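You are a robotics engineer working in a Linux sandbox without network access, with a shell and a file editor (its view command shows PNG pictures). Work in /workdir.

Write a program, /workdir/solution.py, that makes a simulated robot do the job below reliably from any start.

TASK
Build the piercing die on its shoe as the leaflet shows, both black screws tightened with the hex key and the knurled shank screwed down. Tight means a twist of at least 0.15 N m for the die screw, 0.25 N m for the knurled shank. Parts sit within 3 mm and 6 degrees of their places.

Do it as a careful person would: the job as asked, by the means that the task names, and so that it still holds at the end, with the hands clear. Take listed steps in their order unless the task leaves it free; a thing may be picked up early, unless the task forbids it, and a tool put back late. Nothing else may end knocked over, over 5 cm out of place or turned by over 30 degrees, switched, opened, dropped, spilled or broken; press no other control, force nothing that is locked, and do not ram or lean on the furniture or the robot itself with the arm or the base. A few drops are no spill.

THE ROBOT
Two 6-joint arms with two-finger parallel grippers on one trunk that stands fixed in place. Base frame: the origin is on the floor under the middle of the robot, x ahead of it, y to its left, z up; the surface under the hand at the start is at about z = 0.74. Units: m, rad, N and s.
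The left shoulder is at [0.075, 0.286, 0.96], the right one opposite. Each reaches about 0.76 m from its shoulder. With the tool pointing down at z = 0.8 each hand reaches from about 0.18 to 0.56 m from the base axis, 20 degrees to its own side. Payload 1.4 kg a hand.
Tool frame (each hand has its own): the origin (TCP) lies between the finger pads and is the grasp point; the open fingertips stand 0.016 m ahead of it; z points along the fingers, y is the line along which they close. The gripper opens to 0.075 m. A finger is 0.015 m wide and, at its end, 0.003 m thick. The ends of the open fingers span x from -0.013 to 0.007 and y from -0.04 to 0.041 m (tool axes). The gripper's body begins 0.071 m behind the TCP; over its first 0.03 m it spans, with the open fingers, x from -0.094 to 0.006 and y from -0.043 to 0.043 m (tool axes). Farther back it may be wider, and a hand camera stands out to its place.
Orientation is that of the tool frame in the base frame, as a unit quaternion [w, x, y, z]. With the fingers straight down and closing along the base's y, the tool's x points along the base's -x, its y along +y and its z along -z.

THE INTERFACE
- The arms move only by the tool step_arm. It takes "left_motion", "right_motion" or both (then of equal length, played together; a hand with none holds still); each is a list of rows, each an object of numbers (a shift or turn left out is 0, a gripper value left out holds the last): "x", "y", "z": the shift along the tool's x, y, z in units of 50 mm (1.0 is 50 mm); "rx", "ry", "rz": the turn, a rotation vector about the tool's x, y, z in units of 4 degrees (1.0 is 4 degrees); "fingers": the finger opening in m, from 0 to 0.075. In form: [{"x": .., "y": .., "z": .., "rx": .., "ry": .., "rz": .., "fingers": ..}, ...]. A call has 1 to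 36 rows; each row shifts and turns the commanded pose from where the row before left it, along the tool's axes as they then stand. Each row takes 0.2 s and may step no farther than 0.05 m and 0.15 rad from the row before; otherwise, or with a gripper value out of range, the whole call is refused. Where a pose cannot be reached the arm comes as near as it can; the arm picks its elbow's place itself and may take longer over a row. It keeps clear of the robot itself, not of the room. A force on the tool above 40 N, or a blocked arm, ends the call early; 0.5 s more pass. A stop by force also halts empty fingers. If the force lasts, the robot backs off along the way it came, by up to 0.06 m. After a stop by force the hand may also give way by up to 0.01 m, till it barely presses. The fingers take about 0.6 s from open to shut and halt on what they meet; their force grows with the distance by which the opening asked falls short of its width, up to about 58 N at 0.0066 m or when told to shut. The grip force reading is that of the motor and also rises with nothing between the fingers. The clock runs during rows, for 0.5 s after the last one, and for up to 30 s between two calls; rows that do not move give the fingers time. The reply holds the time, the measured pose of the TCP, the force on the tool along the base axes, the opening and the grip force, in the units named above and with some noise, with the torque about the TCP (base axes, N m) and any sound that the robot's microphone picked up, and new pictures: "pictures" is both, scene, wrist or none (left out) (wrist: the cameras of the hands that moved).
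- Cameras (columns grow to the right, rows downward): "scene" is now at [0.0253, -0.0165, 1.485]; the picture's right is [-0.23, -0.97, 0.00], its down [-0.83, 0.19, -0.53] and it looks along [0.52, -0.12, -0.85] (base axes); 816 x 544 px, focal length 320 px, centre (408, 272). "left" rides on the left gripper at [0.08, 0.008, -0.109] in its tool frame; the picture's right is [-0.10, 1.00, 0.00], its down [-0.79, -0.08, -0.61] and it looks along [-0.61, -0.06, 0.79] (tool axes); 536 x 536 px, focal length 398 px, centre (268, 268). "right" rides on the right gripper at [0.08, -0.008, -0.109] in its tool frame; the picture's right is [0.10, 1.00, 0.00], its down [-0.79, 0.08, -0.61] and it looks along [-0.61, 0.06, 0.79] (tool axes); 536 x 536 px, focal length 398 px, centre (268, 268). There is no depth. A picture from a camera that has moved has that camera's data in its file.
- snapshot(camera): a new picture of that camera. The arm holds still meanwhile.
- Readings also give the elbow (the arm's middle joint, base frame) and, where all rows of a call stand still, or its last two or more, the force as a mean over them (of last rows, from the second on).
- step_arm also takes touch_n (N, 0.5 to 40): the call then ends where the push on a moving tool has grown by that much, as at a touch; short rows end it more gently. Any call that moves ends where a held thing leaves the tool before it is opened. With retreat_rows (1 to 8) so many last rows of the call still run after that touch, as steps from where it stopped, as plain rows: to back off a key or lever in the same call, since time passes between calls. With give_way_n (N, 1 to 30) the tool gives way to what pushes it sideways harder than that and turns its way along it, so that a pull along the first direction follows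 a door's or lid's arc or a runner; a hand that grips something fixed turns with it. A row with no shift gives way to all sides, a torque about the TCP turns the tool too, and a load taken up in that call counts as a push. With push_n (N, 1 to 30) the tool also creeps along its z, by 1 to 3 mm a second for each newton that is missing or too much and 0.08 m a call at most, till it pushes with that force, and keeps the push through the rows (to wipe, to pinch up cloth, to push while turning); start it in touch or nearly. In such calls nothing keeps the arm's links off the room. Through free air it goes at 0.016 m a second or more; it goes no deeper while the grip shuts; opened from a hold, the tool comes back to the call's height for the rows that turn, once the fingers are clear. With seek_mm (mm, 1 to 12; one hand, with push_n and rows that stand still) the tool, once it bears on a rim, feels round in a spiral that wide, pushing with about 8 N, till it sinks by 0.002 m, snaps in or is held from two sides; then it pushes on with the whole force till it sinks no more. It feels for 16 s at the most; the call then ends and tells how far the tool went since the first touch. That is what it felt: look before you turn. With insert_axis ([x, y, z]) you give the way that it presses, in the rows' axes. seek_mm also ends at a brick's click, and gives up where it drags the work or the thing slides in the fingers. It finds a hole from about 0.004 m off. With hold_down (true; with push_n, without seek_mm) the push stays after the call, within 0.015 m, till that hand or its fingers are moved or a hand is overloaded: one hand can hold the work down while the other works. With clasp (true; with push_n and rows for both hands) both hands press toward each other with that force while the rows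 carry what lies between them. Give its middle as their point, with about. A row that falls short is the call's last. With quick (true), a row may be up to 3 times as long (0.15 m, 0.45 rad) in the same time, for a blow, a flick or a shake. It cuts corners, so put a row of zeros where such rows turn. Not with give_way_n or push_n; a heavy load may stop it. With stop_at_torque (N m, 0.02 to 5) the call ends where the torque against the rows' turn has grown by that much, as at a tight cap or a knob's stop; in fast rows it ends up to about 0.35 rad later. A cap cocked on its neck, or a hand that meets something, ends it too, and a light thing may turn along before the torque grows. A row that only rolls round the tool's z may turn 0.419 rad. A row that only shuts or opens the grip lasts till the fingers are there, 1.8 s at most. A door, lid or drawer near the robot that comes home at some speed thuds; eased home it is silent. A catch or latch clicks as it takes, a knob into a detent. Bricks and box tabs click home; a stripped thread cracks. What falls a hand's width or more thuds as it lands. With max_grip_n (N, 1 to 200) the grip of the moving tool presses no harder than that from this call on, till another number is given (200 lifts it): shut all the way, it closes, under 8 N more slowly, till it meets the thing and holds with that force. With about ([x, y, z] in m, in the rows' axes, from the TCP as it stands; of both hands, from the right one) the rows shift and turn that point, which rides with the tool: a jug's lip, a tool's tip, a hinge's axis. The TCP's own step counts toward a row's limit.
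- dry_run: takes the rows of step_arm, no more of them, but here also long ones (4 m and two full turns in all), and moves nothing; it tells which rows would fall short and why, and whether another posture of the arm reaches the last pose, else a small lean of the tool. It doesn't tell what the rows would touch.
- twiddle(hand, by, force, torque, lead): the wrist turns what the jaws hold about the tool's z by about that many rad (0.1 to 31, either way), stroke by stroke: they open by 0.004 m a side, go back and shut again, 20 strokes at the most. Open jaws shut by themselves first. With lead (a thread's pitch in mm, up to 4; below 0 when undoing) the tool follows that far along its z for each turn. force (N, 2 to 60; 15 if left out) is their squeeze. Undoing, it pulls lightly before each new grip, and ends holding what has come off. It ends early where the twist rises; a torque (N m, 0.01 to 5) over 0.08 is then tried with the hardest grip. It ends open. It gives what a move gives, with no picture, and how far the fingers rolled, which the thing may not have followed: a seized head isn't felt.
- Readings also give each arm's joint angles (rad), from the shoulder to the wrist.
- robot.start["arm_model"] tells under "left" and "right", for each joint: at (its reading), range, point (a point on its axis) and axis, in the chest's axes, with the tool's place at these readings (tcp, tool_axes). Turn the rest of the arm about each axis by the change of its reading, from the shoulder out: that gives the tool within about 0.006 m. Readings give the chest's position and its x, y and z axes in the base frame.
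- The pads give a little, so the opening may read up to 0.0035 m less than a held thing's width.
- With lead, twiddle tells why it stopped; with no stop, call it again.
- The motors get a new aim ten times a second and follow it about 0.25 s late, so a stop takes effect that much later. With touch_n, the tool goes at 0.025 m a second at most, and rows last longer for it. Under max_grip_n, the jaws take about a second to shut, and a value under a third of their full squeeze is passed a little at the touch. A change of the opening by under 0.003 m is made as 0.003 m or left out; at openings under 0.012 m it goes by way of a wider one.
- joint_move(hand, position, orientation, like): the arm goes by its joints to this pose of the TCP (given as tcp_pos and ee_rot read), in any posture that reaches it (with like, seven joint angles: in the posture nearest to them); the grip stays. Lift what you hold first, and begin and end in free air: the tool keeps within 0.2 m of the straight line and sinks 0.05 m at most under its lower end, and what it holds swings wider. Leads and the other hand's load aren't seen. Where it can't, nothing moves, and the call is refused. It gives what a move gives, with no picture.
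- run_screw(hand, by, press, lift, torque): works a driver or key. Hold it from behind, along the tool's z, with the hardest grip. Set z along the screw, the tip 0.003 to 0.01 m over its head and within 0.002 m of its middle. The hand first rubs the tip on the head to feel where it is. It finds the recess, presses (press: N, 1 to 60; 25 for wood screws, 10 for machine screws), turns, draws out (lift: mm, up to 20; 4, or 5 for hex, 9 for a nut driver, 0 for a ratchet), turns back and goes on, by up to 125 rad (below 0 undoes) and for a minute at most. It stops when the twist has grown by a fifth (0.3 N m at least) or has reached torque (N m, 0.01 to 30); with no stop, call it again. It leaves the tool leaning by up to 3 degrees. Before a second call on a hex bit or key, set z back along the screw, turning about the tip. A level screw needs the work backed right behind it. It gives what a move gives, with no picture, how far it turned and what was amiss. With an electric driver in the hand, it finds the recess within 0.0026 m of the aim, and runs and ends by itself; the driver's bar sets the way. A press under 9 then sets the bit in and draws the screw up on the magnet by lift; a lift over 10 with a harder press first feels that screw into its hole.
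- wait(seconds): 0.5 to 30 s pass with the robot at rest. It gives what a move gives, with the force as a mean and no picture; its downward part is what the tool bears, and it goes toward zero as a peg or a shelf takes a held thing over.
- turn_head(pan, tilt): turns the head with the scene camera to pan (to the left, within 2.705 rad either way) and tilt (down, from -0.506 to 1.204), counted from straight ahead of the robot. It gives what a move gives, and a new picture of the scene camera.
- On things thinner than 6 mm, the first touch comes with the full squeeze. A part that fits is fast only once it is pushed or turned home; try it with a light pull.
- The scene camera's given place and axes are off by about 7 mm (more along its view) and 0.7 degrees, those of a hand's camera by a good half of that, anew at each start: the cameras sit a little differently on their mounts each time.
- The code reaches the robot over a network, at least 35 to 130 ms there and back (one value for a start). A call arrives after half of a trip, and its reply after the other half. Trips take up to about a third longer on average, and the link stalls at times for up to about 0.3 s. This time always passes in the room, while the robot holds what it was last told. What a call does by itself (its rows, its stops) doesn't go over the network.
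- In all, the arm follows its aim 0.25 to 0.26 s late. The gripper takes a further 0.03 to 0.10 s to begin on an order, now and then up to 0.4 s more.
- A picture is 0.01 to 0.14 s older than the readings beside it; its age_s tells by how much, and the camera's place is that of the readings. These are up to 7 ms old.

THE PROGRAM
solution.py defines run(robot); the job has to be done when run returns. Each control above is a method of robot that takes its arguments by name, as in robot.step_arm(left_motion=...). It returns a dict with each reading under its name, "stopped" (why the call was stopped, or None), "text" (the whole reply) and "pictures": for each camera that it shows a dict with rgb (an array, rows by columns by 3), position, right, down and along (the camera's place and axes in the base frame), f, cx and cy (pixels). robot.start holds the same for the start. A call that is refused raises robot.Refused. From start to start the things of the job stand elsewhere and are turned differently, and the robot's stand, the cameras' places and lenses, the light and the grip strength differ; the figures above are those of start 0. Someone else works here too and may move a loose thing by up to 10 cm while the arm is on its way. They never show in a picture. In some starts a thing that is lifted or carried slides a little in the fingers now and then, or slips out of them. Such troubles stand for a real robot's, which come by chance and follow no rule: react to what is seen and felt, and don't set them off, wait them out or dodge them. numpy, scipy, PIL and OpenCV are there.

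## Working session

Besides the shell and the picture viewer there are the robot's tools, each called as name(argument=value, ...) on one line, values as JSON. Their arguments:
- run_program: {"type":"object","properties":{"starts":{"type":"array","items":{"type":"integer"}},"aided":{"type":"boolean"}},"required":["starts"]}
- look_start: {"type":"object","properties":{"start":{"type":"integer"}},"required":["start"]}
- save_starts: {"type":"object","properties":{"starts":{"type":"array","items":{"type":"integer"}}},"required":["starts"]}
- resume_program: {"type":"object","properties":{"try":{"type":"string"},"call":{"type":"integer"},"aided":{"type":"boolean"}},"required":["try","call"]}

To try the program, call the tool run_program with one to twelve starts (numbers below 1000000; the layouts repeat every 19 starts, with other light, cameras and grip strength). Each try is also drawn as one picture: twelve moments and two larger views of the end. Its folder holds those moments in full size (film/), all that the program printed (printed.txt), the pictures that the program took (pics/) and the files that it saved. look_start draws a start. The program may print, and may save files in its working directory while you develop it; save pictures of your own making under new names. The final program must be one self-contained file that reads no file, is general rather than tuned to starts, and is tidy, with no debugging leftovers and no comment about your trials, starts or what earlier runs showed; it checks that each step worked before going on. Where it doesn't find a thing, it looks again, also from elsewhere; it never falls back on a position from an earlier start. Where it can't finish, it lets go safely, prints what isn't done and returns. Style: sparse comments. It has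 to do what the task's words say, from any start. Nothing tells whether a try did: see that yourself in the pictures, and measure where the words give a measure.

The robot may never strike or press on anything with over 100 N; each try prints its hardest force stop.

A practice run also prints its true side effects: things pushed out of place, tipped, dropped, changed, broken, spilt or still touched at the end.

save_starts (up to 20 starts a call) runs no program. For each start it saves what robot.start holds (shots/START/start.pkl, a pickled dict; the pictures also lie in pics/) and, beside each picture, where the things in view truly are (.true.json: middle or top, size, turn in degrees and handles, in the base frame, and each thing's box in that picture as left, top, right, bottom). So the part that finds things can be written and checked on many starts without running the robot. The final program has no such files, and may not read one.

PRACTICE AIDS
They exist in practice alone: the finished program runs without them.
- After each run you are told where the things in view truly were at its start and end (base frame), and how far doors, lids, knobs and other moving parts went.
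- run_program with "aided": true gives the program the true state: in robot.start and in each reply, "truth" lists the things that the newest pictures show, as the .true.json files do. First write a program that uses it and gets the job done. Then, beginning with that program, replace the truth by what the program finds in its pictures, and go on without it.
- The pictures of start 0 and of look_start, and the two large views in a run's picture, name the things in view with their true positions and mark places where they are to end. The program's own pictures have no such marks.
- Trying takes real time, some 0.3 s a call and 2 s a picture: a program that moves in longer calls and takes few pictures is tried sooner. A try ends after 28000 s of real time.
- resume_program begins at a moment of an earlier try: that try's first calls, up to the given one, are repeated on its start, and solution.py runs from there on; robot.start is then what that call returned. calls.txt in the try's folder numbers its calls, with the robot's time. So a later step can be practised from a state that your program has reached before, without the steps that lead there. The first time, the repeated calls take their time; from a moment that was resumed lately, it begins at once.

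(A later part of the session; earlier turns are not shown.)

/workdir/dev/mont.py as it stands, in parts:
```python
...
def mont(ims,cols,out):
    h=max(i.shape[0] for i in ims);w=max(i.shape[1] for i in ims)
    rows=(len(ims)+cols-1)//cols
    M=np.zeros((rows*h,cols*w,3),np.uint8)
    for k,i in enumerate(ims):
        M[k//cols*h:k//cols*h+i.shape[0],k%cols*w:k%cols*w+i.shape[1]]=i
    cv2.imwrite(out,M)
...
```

```bash
cd /workdir; cat dev/vis0.py dev/g5.py dev/g6.py dev/mont.py; cat solution.py
```

```text
import cv2,numpy as np
from kin import *
from scipy.optimize import least_squares
np.set_printoptions(precision=4,suppress=True,linewidth=170)
def T_(R,p):
    T=np.eye(4);T[:3,:3]=R;T[:3,3]=p;return T
def exp6(x): return T_(Rot.from_rotvec(x[3:6]).as_matrix(),x[:3])
def log6(T): return np.r_[T[:3,3],Rot.from_matrix(T[:3,:3]).as_rotvec()]
inv=np.linalg.inv
def camT(p):
    M=np.c_[p['right'],p['down'],p['along']];u,_,v=np.linalg.svd(M);return T_(u@v,p['position'])
def proj(T,X,f=397.9,c=267.5):
    Y=X@T[:3,:3].T+T[:3,3];return Y[...,:2]/Y[...,2:]*f+c
def circle(x,y,z,r,n=28):
    a=np.arange(n)*2*np.pi/n
    return np.c_[x+r*np.cos(a),y+r*np.sin(a),z+0*a],np.c_[np.sin(a),-np.cos(a),0*a]
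def outline(a,b,c,z,step=0.004):
    V=np.array([[a,b-c],[a-c,b],[c-a,b],[-a,b-c],[-a,c-b],[c-a,-b],[a-c,-b],[a,c-b]])
    X=[];D=[]
    for i in range(8):
        p,q=V[i],V[(i+1)%8];n=[2,24,2,12][i%4];t=(np.arange(n)+1)/(n+1)
        X.append(np.c_[p+t[:,None]*(q-p),z+0*t]);D.append(np.tile(np.r_[(q-p)/np.linalg.norm(q-p),0],(n,1)))
    return np.vstack(X),np.vstack(D)
def cat(L): return np.vstack([l[0] for l in L]),np.vstack([l[1] for l in L])
def search(img,u,n,L):
    s=np.arange(-L-1,L+1.01,0.5)
    P=(u[:,None]+s[None,:,None]*n[:,None]).astype(np.float32)
    V=cv2.remap(img,P[...,0],P[...,1],cv2.INTER_LINEAR,borderMode=cv2.BORDER_REPLICATE)
    G=np.linalg.norm(V[:,2:]-V[:,:-2],axis=2);s=s[1:-1]
    k=np.argmax((G*np.exp(-0.5*(s/L)**2))[:,1:-1],1)+1;i=np.arange(len(k))
    a,b,c=G[i,k-1],G[i,k],G[i,k+1]
    d=s[k]+0.5*np.clip(0.5*(a-c)/np.minimum(a-2*b+c,-1e-6),-1,1)
    ins=(u>3).all(1)&(u<532).all(1)
    return u+d[:,None]*n,(b>4)&ins
FM=np.zeros((536,536),np.uint8)
cv2.fillPoly(FM,[np.array([[0,340],[160,200],[176,205],[172,270],[150,420],[280,425],[280,480],[372,485],[370,260],[380,222],[398,222],[536,390],[536,536],[0,536]])],1)
def match(img,T,X,D,L,fm=FM):
    u=proj(T,X);t=proj(T,X+1e-4*D)-u;t/=np.linalg.norm(t,axis=1)[:,None];n=np.c_[-t[:,1],t[:,0]]
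    m,g=search(img,u,n,L)
    ui=np.clip(u,0,535).astype(int);g&=fm[ui[:,1],ui[:,0]]==0
    return m,n,g
def fit(img,T,X,D,Ls=(12,8,5,3,2,2),fm=FM):
    for L in Ls:
        m,n,g=match(img,T,X,D,L,fm)
        f=lambda x:((proj(T@exp6(x),X[g])-m[g])*n[g]).sum(1)
        r=least_squares(f,np.zeros(6),loss='cauchy',f_scale=L/5,x_scale=[1,1,1,20,20,20])
        T=T@exp6(r.x)
    return T,np.median(abs(r.fun)),g.mean()
def prep(rgb): return cv2.GaussianBlur(rgb.astype(np.float32),(0,0),0.7)
def rectify(rgb,T,w,h,z=0,s=8):
    y,x=np.mgrid[0:int(h*s),0:int(w*s)]
    X=np.dstack([(x/s-w/2)/1e3,(h/2-y/s)/1e3,z+0*x])
    u=proj(T,X).astype(np.float32)
    return cv2.remap(rgb[:,:,::-1],u[...,0],u[...,1],cv2.INTER_CUBIC)
def draw(rgb,T,X,s=2):
    im=cv2.resize(rgb[:,:,::-1],None,fx=s,fy=s,interpolation=cv2.INTER_CUBIC)
    for p in proj(T,X): cv2.circle(im,tuple(np.round(((p+.5)*s-.5)*8).astype(int).tolist()),8,(0,255,0),-1,cv2.LINE_AA,3)
    return im
from vis0 import *
import pickle,sys
SH=cat([outline(.09,.05,.006,0),circle(.058,0,0,.009),circle(-.058,0,0,.009),circle(-.023,.018,0,.0059),circle(.023,-.018,0,.0059),circle(.023,.018,0,.00485),circle(-.023,-.018,0,.00485)])
RK=cat([outline(.1,.0825,.004,0)]+[circle(x/1e3,y/1e3,0,r/1e3,16) for x,y,r in[(-75,55,8.4),(-25,55,8.4),(25,55,5.4),(75,55,5.4),(-75,0,5.4),(-25,0,5.4),(25,0,4),(75,0,4),(-50,-55,4.4)]])
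W={'S':T_(Rz(np.pi/2),[.457,-.105,.77]),'K':T_(Rz(np.pi/2),[.438,.17,.765])}
def ffit(img,T,X,D,Ls,fm):
    for L in Ls:
        m,n,g=match(img,T,X,D,L,fm);Xg=X[g];m=m[g];n=n[g]
        if g.sum()<30: return T,9,0,None
        for k in range(3):
            u=proj(T,Xg);r=((u-m)*n).sum(1)
            J=np.array([((proj(T@exp6(e*1e-5),Xg)-u)*n).sum(1)/1e-5 for e in np.eye(6)]).T
            w=1/(1+(r/(L/5))**2);w[np.flatnonzero(g)>=80]*=(0.3 if L<=2 else 1)
            H=J.T@(J*w[:,None])+np.diag([1e4]*3+[3e3]*3)*(L/5)**2
            T=T@exp6(-np.linalg.solve(H,J.T@(w*r)))
    return T,np.median(abs(r)),(abs(r)<.7).mean(),H
out={}
for s in (1,20,39,58):
    L=pickle.load(open(f'runs/006_start{s}/log.pkl','rb'));o=[]
    for r in L:
        if not r['pictures']: continue
        h=r['cmd'][0];p=r['pictures'][h];X,D=SH if r['tgt']=='S' else RK
        fm=cv2.dilate(FM if h=='right' else FM[:,::-1].copy(),np.ones((15,15)))
        im=prep(p['rgb']);T0=inv(camT(p))@W[r['tgt']]
        G=np.sqrt((cv2.Sobel(im,-1,1,0)**2+cv2.Sobel(im,-1,0,1)**2).sum(2));G=cv2.GaussianBlur(np.minimum(G,120),(0,0),2)*(1-fm)
        C=[]
        for a in (-3,0,3):
            T1=T0@exp6(np.r_[0,0,0,0,0,np.radians(a)]);u=proj(T1,X)
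            d=np.mgrid[-50:51:2,-50:51:2].reshape(2,-1).T
            U=(u[None]+d[:,None]).astype(np.float32);sc=cv2.remap(G,U[...,0],U[...,1],cv2.INTER_NEAREST).mean(1)
            k=d[sc.argmax()];T1[:2,3]+=k*T1[2,3]/398
            C.append(ffit(im,T1,X,D,(10,8,5,3,2,2),fm))
        T,e,g,H=max(C,key=lambda c:c[2])
        o.append(dict(h=h,tgt=r['tgt'],T=T,e=e,g=g,H=H,cam=camT(p),tool=T_(q2R(r[h+'_ee_rot']),r[h+'_tcp_pos']),q=np.delete(r[h+'_joint angles'],2),cmd=r['cmd'],F=r[h+'_contact_force'],M=r[h+'_ft_torque']))
    print(s,' '.join(f"{x['g']:.2f}" for x in o));out[s]=o
pickle.dump(out,open('dev/cal.pkl','wb'))
from vis0 import *
import pickle,sys
out=pickle.load(open('dev/cal.pkl','rb'))
def chain(h,q,E=None):
    s=SIDE[h];E=np.zeros((7,6)) if E is None else E
    T=T_(np.eye(3),[.06,.3*s,.96]);F=[]
    for i,(R,t) in enumerate([(Rz(-s*q[0]),[.02,0,0]),(Ry(q[1]),[0,0,.264]),(Ry(q[2]-np.pi/2),[.245,0,.06]),(Ry(q[3]-np.pi/2),[0,0,-.074]),(Rx(s*(q[4]-np.pi/2)),[0,0,0]),(Rz(s*q[5])@DOWN,WRIST)]):
        T=T@exp6(E[i])@T_(R,[0,0,0]);F.append(T);T=T@T_(np.eye(3),t)
    return T,F
def lev(h,q):
    T,F=chain(h,q);c=T[:3,3]-T[:3,:3]@[.044,0,.12]
    ax=[F[0][:3,2],F[1][:3,1],F[2][:3,1],F[3][:3,1],F[4][:3,0],F[5][:3,2]]
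    ms=[(1,1.0,(F[1][:3,3]+F[2][:3,3])/2),(2,0.8,(F[2][:3,3]+F[3][:3,3])/2),(3,.4,F[4][:3,3]),(5,.9,c)]
    return np.array([sum(np.cross(p-F[i][:3,3],[0,0,-9.8*m])@ax[i] for j,m,p in ms if j>=i) for i in range(6)])
AX=[5,4,4,4,3,5]
def model(x,o,mode):
    q=o['qi'];E=np.zeros((7,6))
    for i in range(6): E[i,AX[i]]=x[i]
    if 'sag' in mode:
        for i in range(1,5): E[i,AX[i]]+=x[11+i]*o['tau'][i]
    if 'bl' in mode:
        for i in range(6): E[i,AX[i]]+=x[16+i]*o['dq'][i]
    if 'base' in mode:
        E[0,:5]+=x[22:27]
    if 'gain' in mode:
        for i in range(6): E[i,AX[i]]+=x[27+i]*(q[i]-[.4,.5,1.4,1,1.57,0][i])
    return chain(o['h'],q,E)[0]@o['mount']@exp6(x[6:12])
N=33
for mode in sys.argv[1:]:
  print('==',mode)
  for s in (1,39):
    O=[o for o in out[s] if o['e']<.5 and o['g']>.5]
    for o in O:
        o['qi']=ik(o['h'],o['tool'][:3,3],o['tool'][:3,:3]);o['tau']=lev(o['h'],o['qi']);o['mount']=inv(o['tool'])@o['cam']
        o['dq']=np.tanh((ik(*o['cmd'])-o['qi'])/0.002)*np.array([-SIDE[o['h']],1,1,1,SIDE[o['h']],SIDE[o['h']]])
    def res(x):
        W={'S':T_(Rz(np.pi/2+x[-1]),[x[-4],x[-3],x[-2]]),'K':T_(Rz(np.pi/2),[.438,.17,x[-5]])}
        return np.array([log6(inv(W[o['tgt']])@model(x[:N] if o['h']=='left' else x[N:2*N],o,mode)@o['T']) for o in O])*[1e3,1e3,1e3,57.3,57.3,57.3]
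    f=lambda x:np.r_[(res(x)*[1,1,1,3,3,5]).ravel(),x[:2*N]/0.05]
    x=np.r_[np.zeros(2*N),.76,.457,-.113,.76,0]
    act=list(range(12))+(list(range(12,16)) if 'sag' in mode else [])+(list(range(16,22)) if 'bl' in mode else [])+(list(range(22,27)) if 'base' in mode else [])+(list(range(27,33)) if 'gain' in mode else [])
    act=act+[a+N for a in act]+list(range(2*N,2*N+5))
    for it in range(6):
        r=f(x)
        if it<2: J=np.array([(f(x+1e-6*np.eye(len(x))[a])-r)/1e-6 for a in act]).T
        w=np.ones(len(r))
        if it: w[:6*len(O)]=np.repeat(1/(1+(r[:6*len(O)].reshape(-1,6)**2).mean(1)),6)
        x[act]-=np.linalg.solve(J.T@(J*w[:,None]),J.T@(w*r))
    if mode==sys.argv[-1] and s==1:
        for o,e in zip(O,res(x)): print(o['h'],o['tgt'],round(o['g'],2),np.round(e,2),np.round(o['qi'],1))
    print(s,len(O),'rms',np.round(1.48*np.median(abs(res(x)),0),2),'fix',x[-5:])
    for k in (0,N):
        y=x[k:k+N];print('  off',np.round(np.degrees(y[:6]),2),'cam',np.round(y[6:9]*1e3,1),np.round(np.degrees(y[9:12]),2),*(['sag',np.round(np.degrees(y[12:16]),2)] if 'sag' in mode else []),*(['bl',np.round(np.degrees(y[16:22]),2)] if 'bl' in mode else []),*(['base',np.round(y[22:25]*1e3,1),np.round(np.degrees(y[25:27]),2)] if 'base' in mode else []),*(['gain',np.round(y[27:33],3)] if 'gain' in mode else []))
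import sys,cv2,numpy as np
def mont(ims,cols,out):
    h=max(i.shape[0] for i in ims);w=max(i.shape[1] for i in ims)
    rows=(len(ims)+cols-1)//cols
    M=np.zeros((rows*h,cols*w,3),np.uint8)
    for k,i in enumerate(ims):
        M[k//cols*h:k//cols*h+i.shape[0],k%cols*w:k%cols*w+i.shape[1]]=i
    cv2.imwrite(out,M)
if __name__=='__main__':
    mont([cv2.imread(f) for f in sys.argv[3:]],int(sys.argv[2]),sys.argv[1])
import sys; sys.path.insert(0,'/workdir/dev')
from simple import *
def run(robot):
    b=Bot(robot)
    h='right'
    for p,R in (([0.47,-0.1,0.86],ori(25,25)),([0.35,-0.35,0.88],ori(0,0))):
        b.go(h,p,R);q0=ik(h,np.array(p),R)
        for j in range(6):
            for d in (2,0,-.1,-.2,-.3,-.4,-.6,-.8,-1,-1.5,-1.4,-1.3,-1.2,-1.1,-.9,-.7,-.5,0):
                q=q0.copy();q[j]+=np.radians(d)
                b.go(h,*fk(h,q),hold=0)['j']=(j,d)
    b.save()
```

View /workdir/start0/pics/000_scene.png

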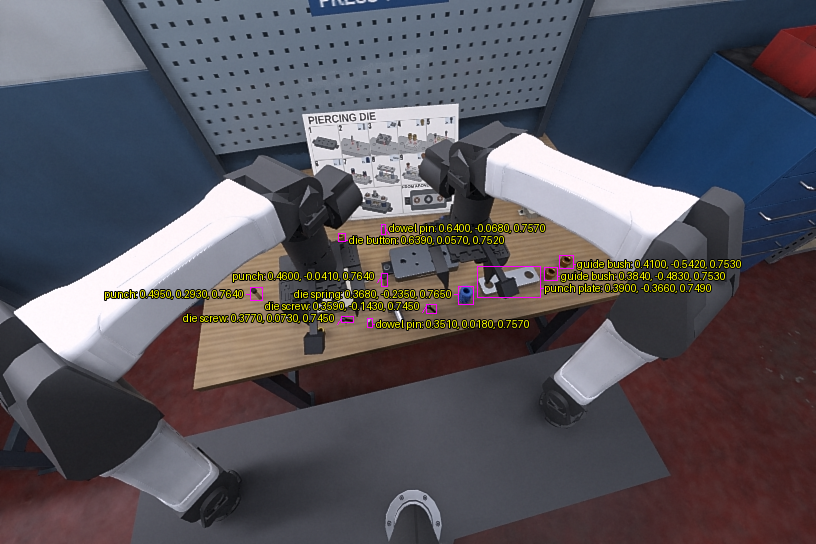

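```bash
cd /workdir; ls runs/00*/ | head -60; ls runs/003_start1/pics runs/004_start1/pics runs/005_start1/pics | grep png | tr '\n' ' '; cat shots/1/pics/000_scene.true.json | head -c 1500; ls shots/1 shots/1/pics
```

```text
runs/002_start1/:
pics

runs/003_start1/:
calls.txt
film
film.png
pics
printed.txt
solution.py

runs/004_start1/:
calls.txt
film
film.png
pics
printed.txt
solution.py

runs/005_start1/:
calls.txt
film
film.png
log.pkl
pics
printed.txt
solution.py

runs/006_start1/:
calls.txt
film
film.png
log.pkl
pics
printed.txt
solution.py

runs/006_start20/:
calls.txt
film
film.png
log.pkl
pics
printed.txt
solution.py

runs/006_start39/:
calls.txt
film
film.png
log.pkl
pics
printed.txt
solution.py

runs/006_start58/:
calls.txt
film
film.png
log.pkl
000_left.png 000_right.png 000_scene.png 001_right.png 001_scene.png 002_right.png 003_right.png 004_right.png 005_right.png 006_right.png 008_right.png 009_right.png 010_right.png 011_right.png 012_right.png 014_right.png 015_right.png 000_left.png 000_right.png 000_scene.png 001_right.png 001_scene.png 002_right.png 003_right.png 004_right.png 005_right.png 007_right.png 008_right.png 009_right.png 010_right.png 012_right.png 013_right.png 014_right.png 015_right.png 000_left.png 000_right.png 000_scene.png 002_right.png 003_right.png 004_right.png 006_right.png 007_right.png 008_right.png 009_right.png 011_right.png 012_right.png 013_right.png 015_right.png 016_right.png 017_right.png 019_right.png 021_right.png 022_right.png 025_right.png 026_right.png 027_right.png 030_right.png 031_right.png 034_right.png 035_right.png 037_scene.png {"time_s": 0.0, "things": [{"name": "guide pillar", "centre": [0.493, 0.22, 0.801], "size": [0.016, 0.016, 0.11], "yaw": -90.0, "tilt": 0, "foot_top_z": [0.746, 0.856], "box": [264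, 305, 284, 334]}, {"name": "dowel pin", "centre": [0.571, 0.049, 0.757], "size": [0.01, 0.01, 0.035], "yaw": -74.0, "tilt": 0, "foot_top_z": [0.74, 0.775], "box": [352, 289, 358, 300]}, {"name": "die button", "centre": [0.655, 0.178, 0.752], "size": [0.019, 0.019, 0.025], "yaw": 39.0, "tilt": 0, "foot_top_z": [0.74, 0.765], "box": [298, 269, 307, 280]}, {"name": "die spring", "centre": [0.592, -0.161, 0.765], "size": [0.032, 0.032, 0.05], "yaw": 62.0, "tilt": 0, "foot_top_z": [0.74, 0.79], "box": [433, 266, 447, 287]}, {"name": "punch", "centre": [0.355, -0.022, 0.764], "size": [0.014, 0.014, 0.047], "yaw": 161.0, "tilt": 0, "foot_top_z": [0.74, 0.787], "box": [391, 367, 398, 381]}, {"name": "guide pillar", "centre": [0.493, 0.17, 0.801], "size": [0.016, 0.016, 0.11], "yaw": -90.0, "tilt": 0, "foot_top_z": [0.746, 0.856], "box": [289, 302, 307, 331]}, {"name": "dowel pin", "centre": [0.605, 0.137, 0.757], "size": [0.01, 0.01, 0.035], "yaw": 37.0, "tilt": 0, "foot_top_z": [0.74, 0.775], "box": [315, 282, 322, 293]}, {"name": "die button", "centre": [0.375, 0.023, 0.752], "size": [0.019, 0.019, 0.025], "yaw": -173.0, "tilt": 0, "foot_top_z": [0.74, 0.765], "box": [368, 364, 377, 377]}, {"name": "die spring", "centre": [0.535, -0.288, 0.765], "size": [0.032, 0.032, 0.05], "yaw": 70.0, "tilt": 0, "footshots/1:
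pics
start.pkl

shots/1/pics:
000_left.json
000_left.png
000_left.true.json
000_right.json
000_right.png
000_right.true.json
000_scene.json
000_scene.png
000_scene.true.json
```

```bash
cd /workdir; python dev/mont.py v/a.png 3 runs/005_start1/pics/0{03,08,12,17,22,31}_right.png; python dev/mont.py v/b.png 3 runs/004_start1/pics/0{02,03,04,05,07,08}_right.png; python - <<'E'
import json,glob
for s in range(19):
    T={}
    for c in ('scene','left','right'):
        for t in json.load(open(f'shots/{s}/pics/000_{c}.true.json'))['things']:
            T[(t['name'],tuple(t['centre']))]=t
    ab={'guide pillar':'PIL','dowel pin':'pin','die button':'btn','die spring':'spr','punch':'pun','die screw':'scr','guide bush':'bsh','punch plate':'PLT','die block':'BLK'}
    print(s,' '.join(f"{ab.get(k[0],k[0].split()[-1])}({k[1][0]*100:.0f},{k[1][1]*100:.0f}{',y%d'%t['yaw'] if k[0] in('punch plate','die block') else ''})" for k,t in sorted(T.items())))
E
```

```text
0 BLK(56,-34,y-111) btn(36,14) btn(64,6) scr(36,-14) scr(38,7) spr(37,-24) spr(61,-25) pin(35,2) pin(64,-7) bsh(38,-48) bsh(41,-54) PIL(54,12) PIL(54,17) pun(46,-4) pun(50,29) PLT(39,-37,y92)
1 BLK(36,-33,y153) btn(38,2) btn(66,18) scr(57,10) scr(60,-9) spr(54,-29) spr(59,-16) pin(57,5) pin(60,14) bsh(48,-38) PIL(49,17) PIL(49,22) shank(65,9) pun(27,-12) pun(36,-2) PLT(36,-18,y80)
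2 BLK(40,-19,y-29) btn(36,13) btn(36,40) scr(24,-6) scr(50,27) spr(34,-32) spr(52,-29) pin(23,27) pin(27,-4) bsh(20,-13) bsh(49,-11) PIL(39,27) PIL(39,32) pun(42,1) pun(54,7) PLT(33,-42,y-174)
3 BLK(30,-12,y11) btn(27,17) btn(48,-0) scr(44,34) scr(52,-7) spr(28,-34) spr(34,-28) pin(21,-3) pin(38,31) bsh(53,-19) bsh(59,-53) PIL(44,17) PIL(44,22) pun(56,-8) pun(56,-2) PLT(38,-49,y91)
4 BLK(39,-29,y119) btn(27,-1) btn(67,15) scr(34,-4) scr(53,2) spr(57,-29) spr(63,-0) pin(36,2) pin(58,12) PIL(49,17) PIL(49,22) shank(30,-14) pun(31,-9) pun(55,-5) PLT(40,-46,y-74)
5 BLK(49,-39,y161) btn(26,22) btn(29,-1) scr(51,16) scr(52,2) spr(28,-25) spr(43,-53) pin(27,-9) pin(33,-0) bsh(36,-28) bsh(50,-30) PIL(44,17) PIL(44,22) pun(51,8) pun(60,21) PLT(33,-34,y-3)
6 BLK(63,6,y-148) btn(34,27) btn(73,24) scr(33,22) scr(35,12) spr(47,-26) spr(61,-7) pin(43,2) pin(60,15) bsh(42,-26) bsh(63,-34) PIL(54,22) shank(43,14) pun(40,37) pun(54,-20) PLT(47,-54,y-8)
7 BLK(32,-14,y-55) btn(30,-1) btn(36,-1) scr(32,24) scr(56,2) spr(54,-25) pin(68,12) pin(68,25) bsh(47,-43) bsh(65,-45) PIL(49,17) PIL(49,22) shank(51,33) pun(55,-17) pun(59,6) PLT(34,-38,y-119)
8 BLK(35,-16,y166) btn(31,14) btn(54,2) scr(28,32) scr(29,27) spr(59,-7) spr(61,-24) pin(33,37) pin(58,17) bsh(52,-18) bsh(62,-13) PIL(49,32) shank(61,6) pun(45,-16) PLT(46,-31,y104) key(57,-39)
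9 BLK(60,-34,y-143) btn(64,18) scr(36,34) scr(56,8) spr(40,-17) spr(57,-20) pin(37,26) pin(44,2) bsh(36,-43) bsh(62,-16) PIL(54,22) PIL(54,27) shank(32,-4) pun(45,-6) pun(62,-8) PLT(38,-27,y11)
10 BLK(52,-29,y-118) btn(41,-11) btn(43,-0) scr(68,15) spr(43,-6) pin(52,28) pin(59,-1) bsh(37,-19) PIL(54,17) PIL(54,22) shank(63,7) pun(37,-2) pun(56,6) PLT(39,-37,y59) key(62,-49)
11 BLK(56,-51,y109) btn(39,-19) btn(59,-23) scr(33,-11) scr(55,-16) spr(37,-68) spr(59,-31) pin(27,0) pin(47,-14) bsh(34,-43) bsh(56,-41) PIL(49,-3) PIL(49,2) pun(27,-14) pun(30,-4) PLT(39,-56,y34)
12 BLK(45,-45,y5) btn(37,-14) btn(41,36) scr(34,6) scr(63,4) spr(39,-31) pin(37,28) pin(61,28) bsh(68,-35) PIL(54,22) PIL(54,27) shank(61,-5) pun(35,-4) pun(63,23) PLT(50,-26,y0) key(62,-44)
13 BLK(61,-15,y-24) btn(35,27) btn(63,6) scr(33,6) scr(58,16) spr(40,-39) spr(40,-7) pin(47,46) pin(65,24) bsh(51,-21) bsh(61,-6) PIL(54,32) PIL(54,37) pun(41,47) pun(63,45) PLT(41,-19,y58)
14 BLK(44,-43,y-80) btn(26,13) btn(52,-7) scr(30,-11) scr(57,-3) spr(34,-19) pin(50,14) pin(55,17) bsh(47,-30) bsh(62,-42) PIL(44,12) PIL(44,17) shank(29,-5) pun(46,-21) pun(57,-11) PLT(28,-31,y-83)
15 BLK(63,-29,y-122) btn(40,1) btn(62,11) scr(36,26) scr(46,35) spr(63,-3) pin(37,31) pin(53,8) bsh(42,-25) bsh(43,-45) PIL(54,22) PIL(54,27) shank(62,-7) pun(34,-1) pun(64,-14) PLT(35,-20,y101)
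16 BLK(48,16,y54) btn(44,26) scr(42,36) scr(51,49) spr(34,-14) spr(50,8) pin(29,35) bsh(40,-3) bsh(41,-10) PIL(39,47) PIL(39,52) shank(21,40) leaflet(66,27) pun(51,31) PLT(25,2,y-158) key(47,-19)
17 BLK(30,4,y175) btn(29,10) btn(50,-10) scr(22,9) scr(34,11) spr(35,-35) spr(46,-24) pin(48,11) pin(50,41) bsh(48,-15) bsh(60,-34) PIL(44,27) PIL(44,32) shank(33,50) pun(52,8) PLT(29,-12,y-88)
18 BLK(57,-18,y116) btn(30,-12) btn(57,6) scr(29,22) scr(38,6) spr(36,-19) spr(53,-40) pin(38,-5) pin(40,-0) bsh(46,-29) bsh(58,-28) PIL(49,17) shank(57,-1) pun(35,-13) pun(58,29) PLT(35,-50,y-130)
```

View /workdir/v/a.png

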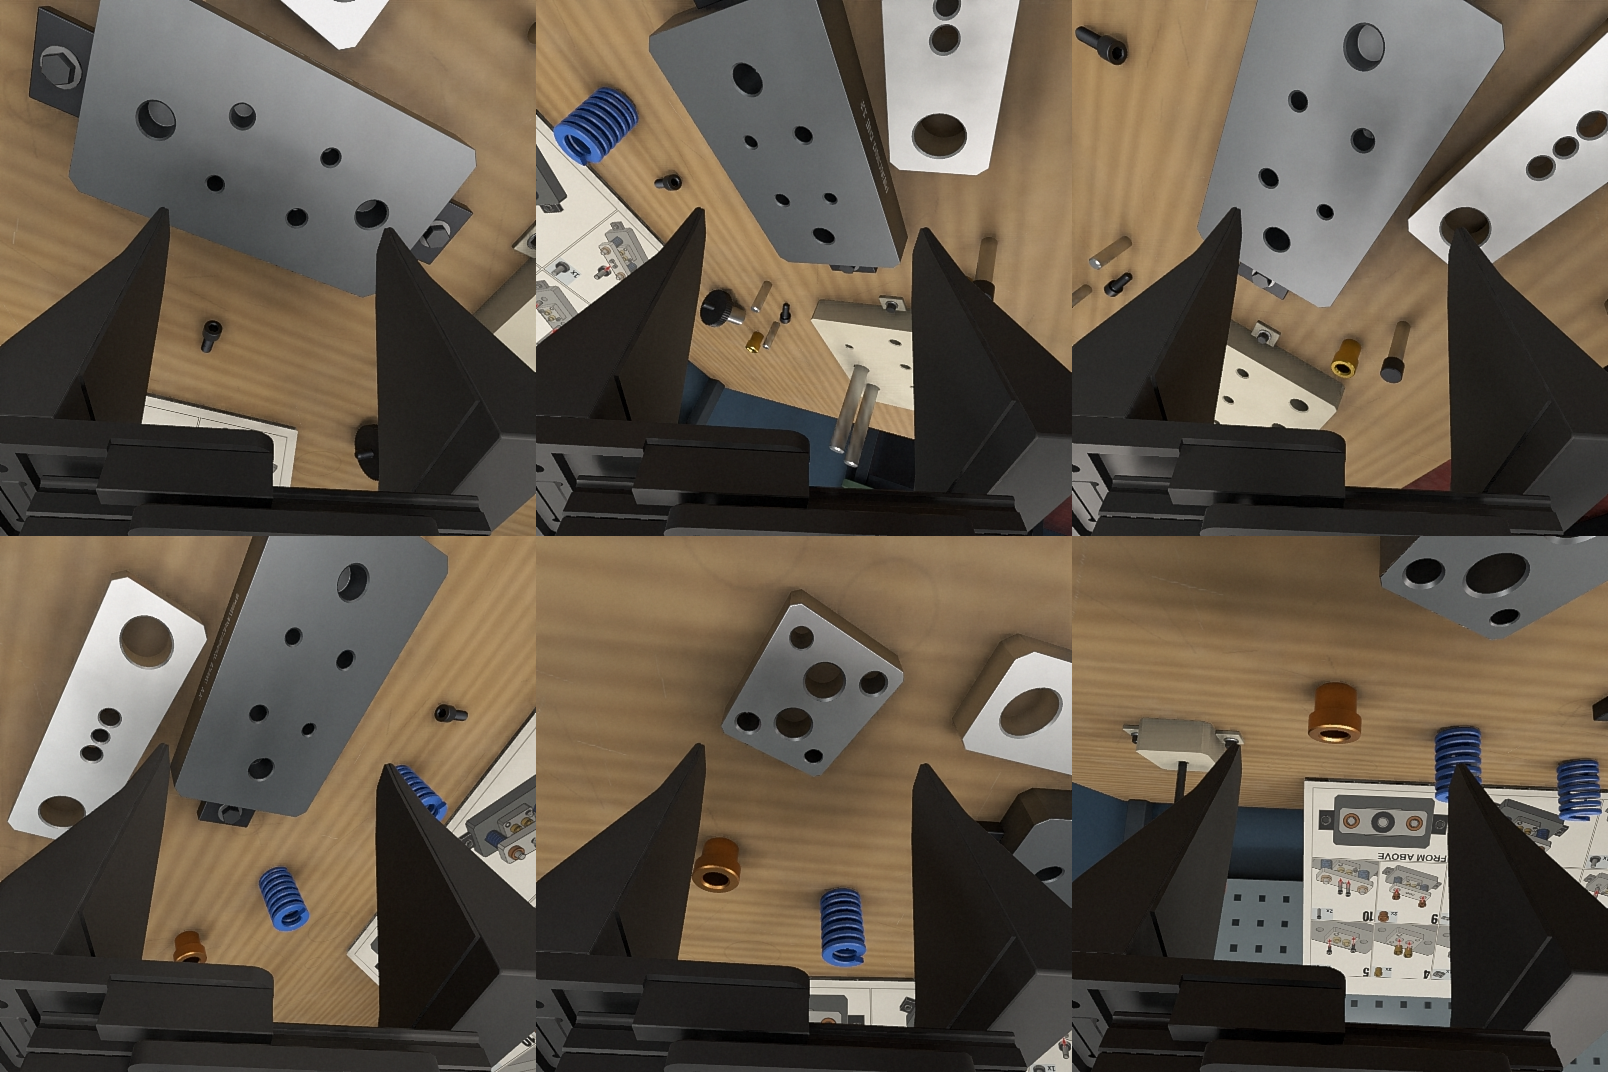

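View /workdir/v/b.png

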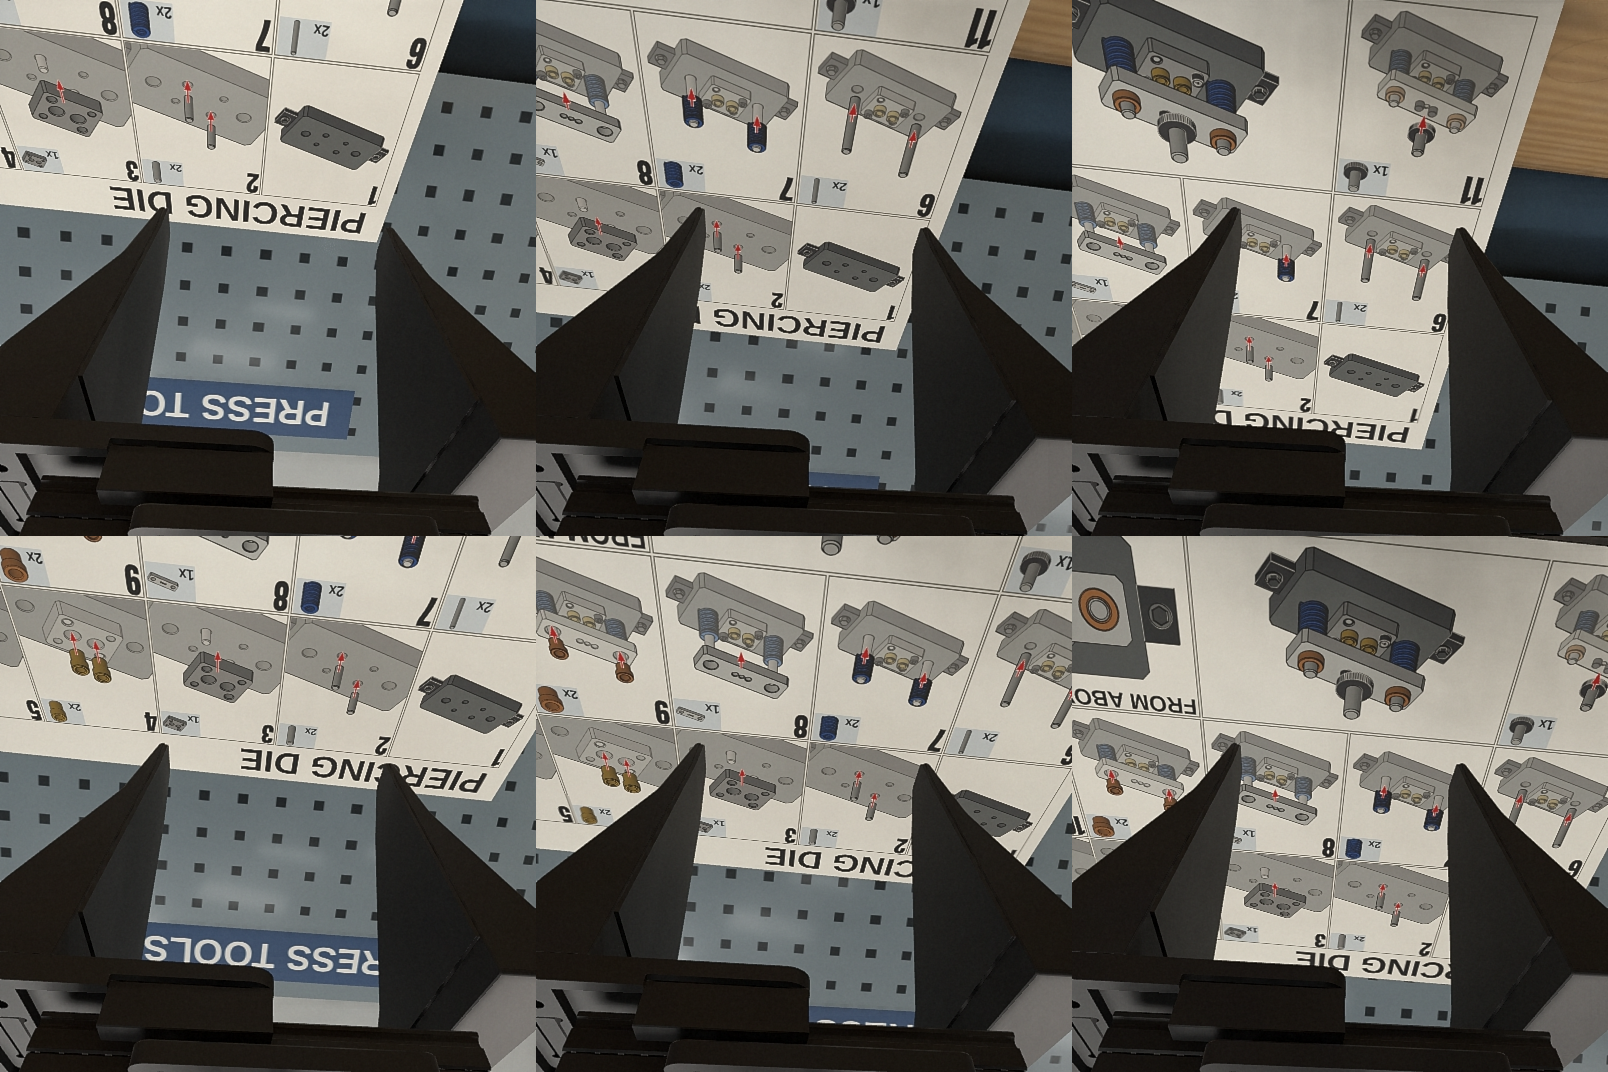

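```bash
cd /workdir; python dev/g6.py sag,bl sag,bl,base 2>&1 | grep -v '^left\|^right'; python - <<'E'
import pickle,numpy as np,cv2,sys
sys.path.insert(0,'dev')
from mont import mont
L=pickle.load(open('runs/007_start58/log.pkl','rb'))
for i,r in enumerate(L):
    print(i,r['cmd'][0],list(r['pictures']),r['right_gripper_width'],r['left_gripper_width'])
ims=[cv2.resize(np.clip((r['pictures']['right']['rgb'][170:,:,::-1]/255.)**0.6*255,0,255).astype(np.uint8),None,fx=1.5,fy=1.5) for r in L if 'right' in r['pictures']][:4]
mont(ims,2,'v/a.png')
E
```

```text
== sag,bl
1 70 rms [0.82 0.77 0.87 0.22 0.17 0.16] fix [ 0.7559  0.4576 -0.1131  0.7568  0.0021]
  off [ 0.69  0.87 -4.58  0.28 -0.44  1.17] cam [-7.3  0.1 -5.1] [ 0.17  0.95 -0.91] sag [-0.    1.08  0.03  0.51] bl [-0.08 -0.04 -0.03 -0.02 -0.04 -0.01]
  off [-1.    1.94 -2.67  1.92  0.32  0.37] cam [-4.3 -3.2 10.6] [-0.07  0.32 -0.18] sag [-0.02  0.3   1.11  1.42] bl [-0.09 -0.11 -0.01  0.02  0.01 -0.02]
39 58 rms [0.7  0.36 0.49 0.18 0.17 0.11] fix [ 0.7563  0.4578 -0.1129  0.7569  0.0023]
  off [ 0.81  0.6  -4.86  0.34 -0.5   1.35] cam [-0.3 -3.2 -4.1] [ 0.05  1.04 -0.7 ] sag [ 0.02  1.14 -0.01  0.51] bl [-0.08 -0.08 -0.09 -0.08  0.02 -0.09]
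  off [-1.15  2.12 -2.1   1.64  0.27  0.24] cam [-1.8  0.1  1.2] [ 0.28  0.36 -0.49] sag [0.   0.17 1.29 1.03] bl [-0.11 -0.08 -0.02  0.01  0.   -0.03]
== sag,bl,base
1 70 rms [0.72 0.7  0.55 0.16 0.15 0.12] fix [ 0.7666  0.4592 -0.1101  0.7681 -0.0002]
  off [ 0.72  0.41  0.75  1.27 -0.96  1.17] cam [-6.8  2.5 -8.4] [ 0.07  0.87 -1.02] sag [ 0.03 -0.16  0.72  1.06] bl [-0.04 -0.05 -0.06 -0.03 -0.03 -0.02] base [ 3.9 -0.6 -1.1] [ 0.16 -1.18]
  off [ 0.07 -0.42  1.09  2.2   0.74 -0.27] cam [-2.1 -0.6  7.1] [-0.02 -0.2   0.15] sag [ 0.07 -0.12  0.61  1.52] bl [-0.1  -0.07 -0.01  0.01 -0.   -0.01] base [13.6 -1.1  1.1] [-0.16 -0.69]
39 58 rms [0.69 0.46 0.27 0.17 0.12 0.09] fix [ 0.764   0.4586 -0.111   0.7652  0.0002]
  off [ 0.67  0.96 -0.68  0.76 -0.93  1.49] cam [-0.1 -1.8 -5.9] [-0.01  1.01 -0.79] sag [0.02 0.2  0.47 1.34] bl [-0.09 -0.05 -0.04 -0.04 -0.02 -0.05] base [2.9 0.9 1.4] [ 0.05 -1.13]
  off [-0.47 -0.06  0.56  2.15  0.64 -0.05] cam [-0.1  2.1 -1.4] [ 0.3  -0.04 -0.14] sag [ 0.05 -0.13  0.83  0.73] bl [-0.1  -0.06 -0.02 -0.    0.01 -0.03] base [ 9.7 -0.1 -1.4] [-0.48 -0.25]
0 right [] 0.0749 0.0749
1 left [] 0.0749 0.0749
2 right ['right'] 0.0749 0.0749
3 right ['right'] 0.0499 0.0749
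4 right ['right'] 0.025 0.0749
5 right ['right'] 0.0 0.0749
6 right ['right'] 0.0749 0.0749
7 left [] 0.0749 0.0749
8 right [] 0.0749 0.0749
9 left ['scene', 'left'] 0.0749 0.0749
10 left ['scene', 'left'] 0.0749 0.0749
11 left [] 0.0749 0.0749
12 right [] 0.0749 0.0749
13 left ['scene', 'left'] 0.0749 0.0749
14 left ['scene', 'left'] 0.0749 0.0749
15 left [] 0.0749 0.0749
16 right [] 0.0749 0.0749
17 left ['scene', 'left'] 0.0749 0.0749
18 left ['scene', 'left'] 0.0749 0.0749
19 left [] 0.0749 0.0749
20 right [] 0.0749 0.0749
21 left ['scene', 'left'] 0.0749 0.0749
22 left ['scene', 'left'] 0.0749 0.0749
23 left [] 0.0749 0.0749
```

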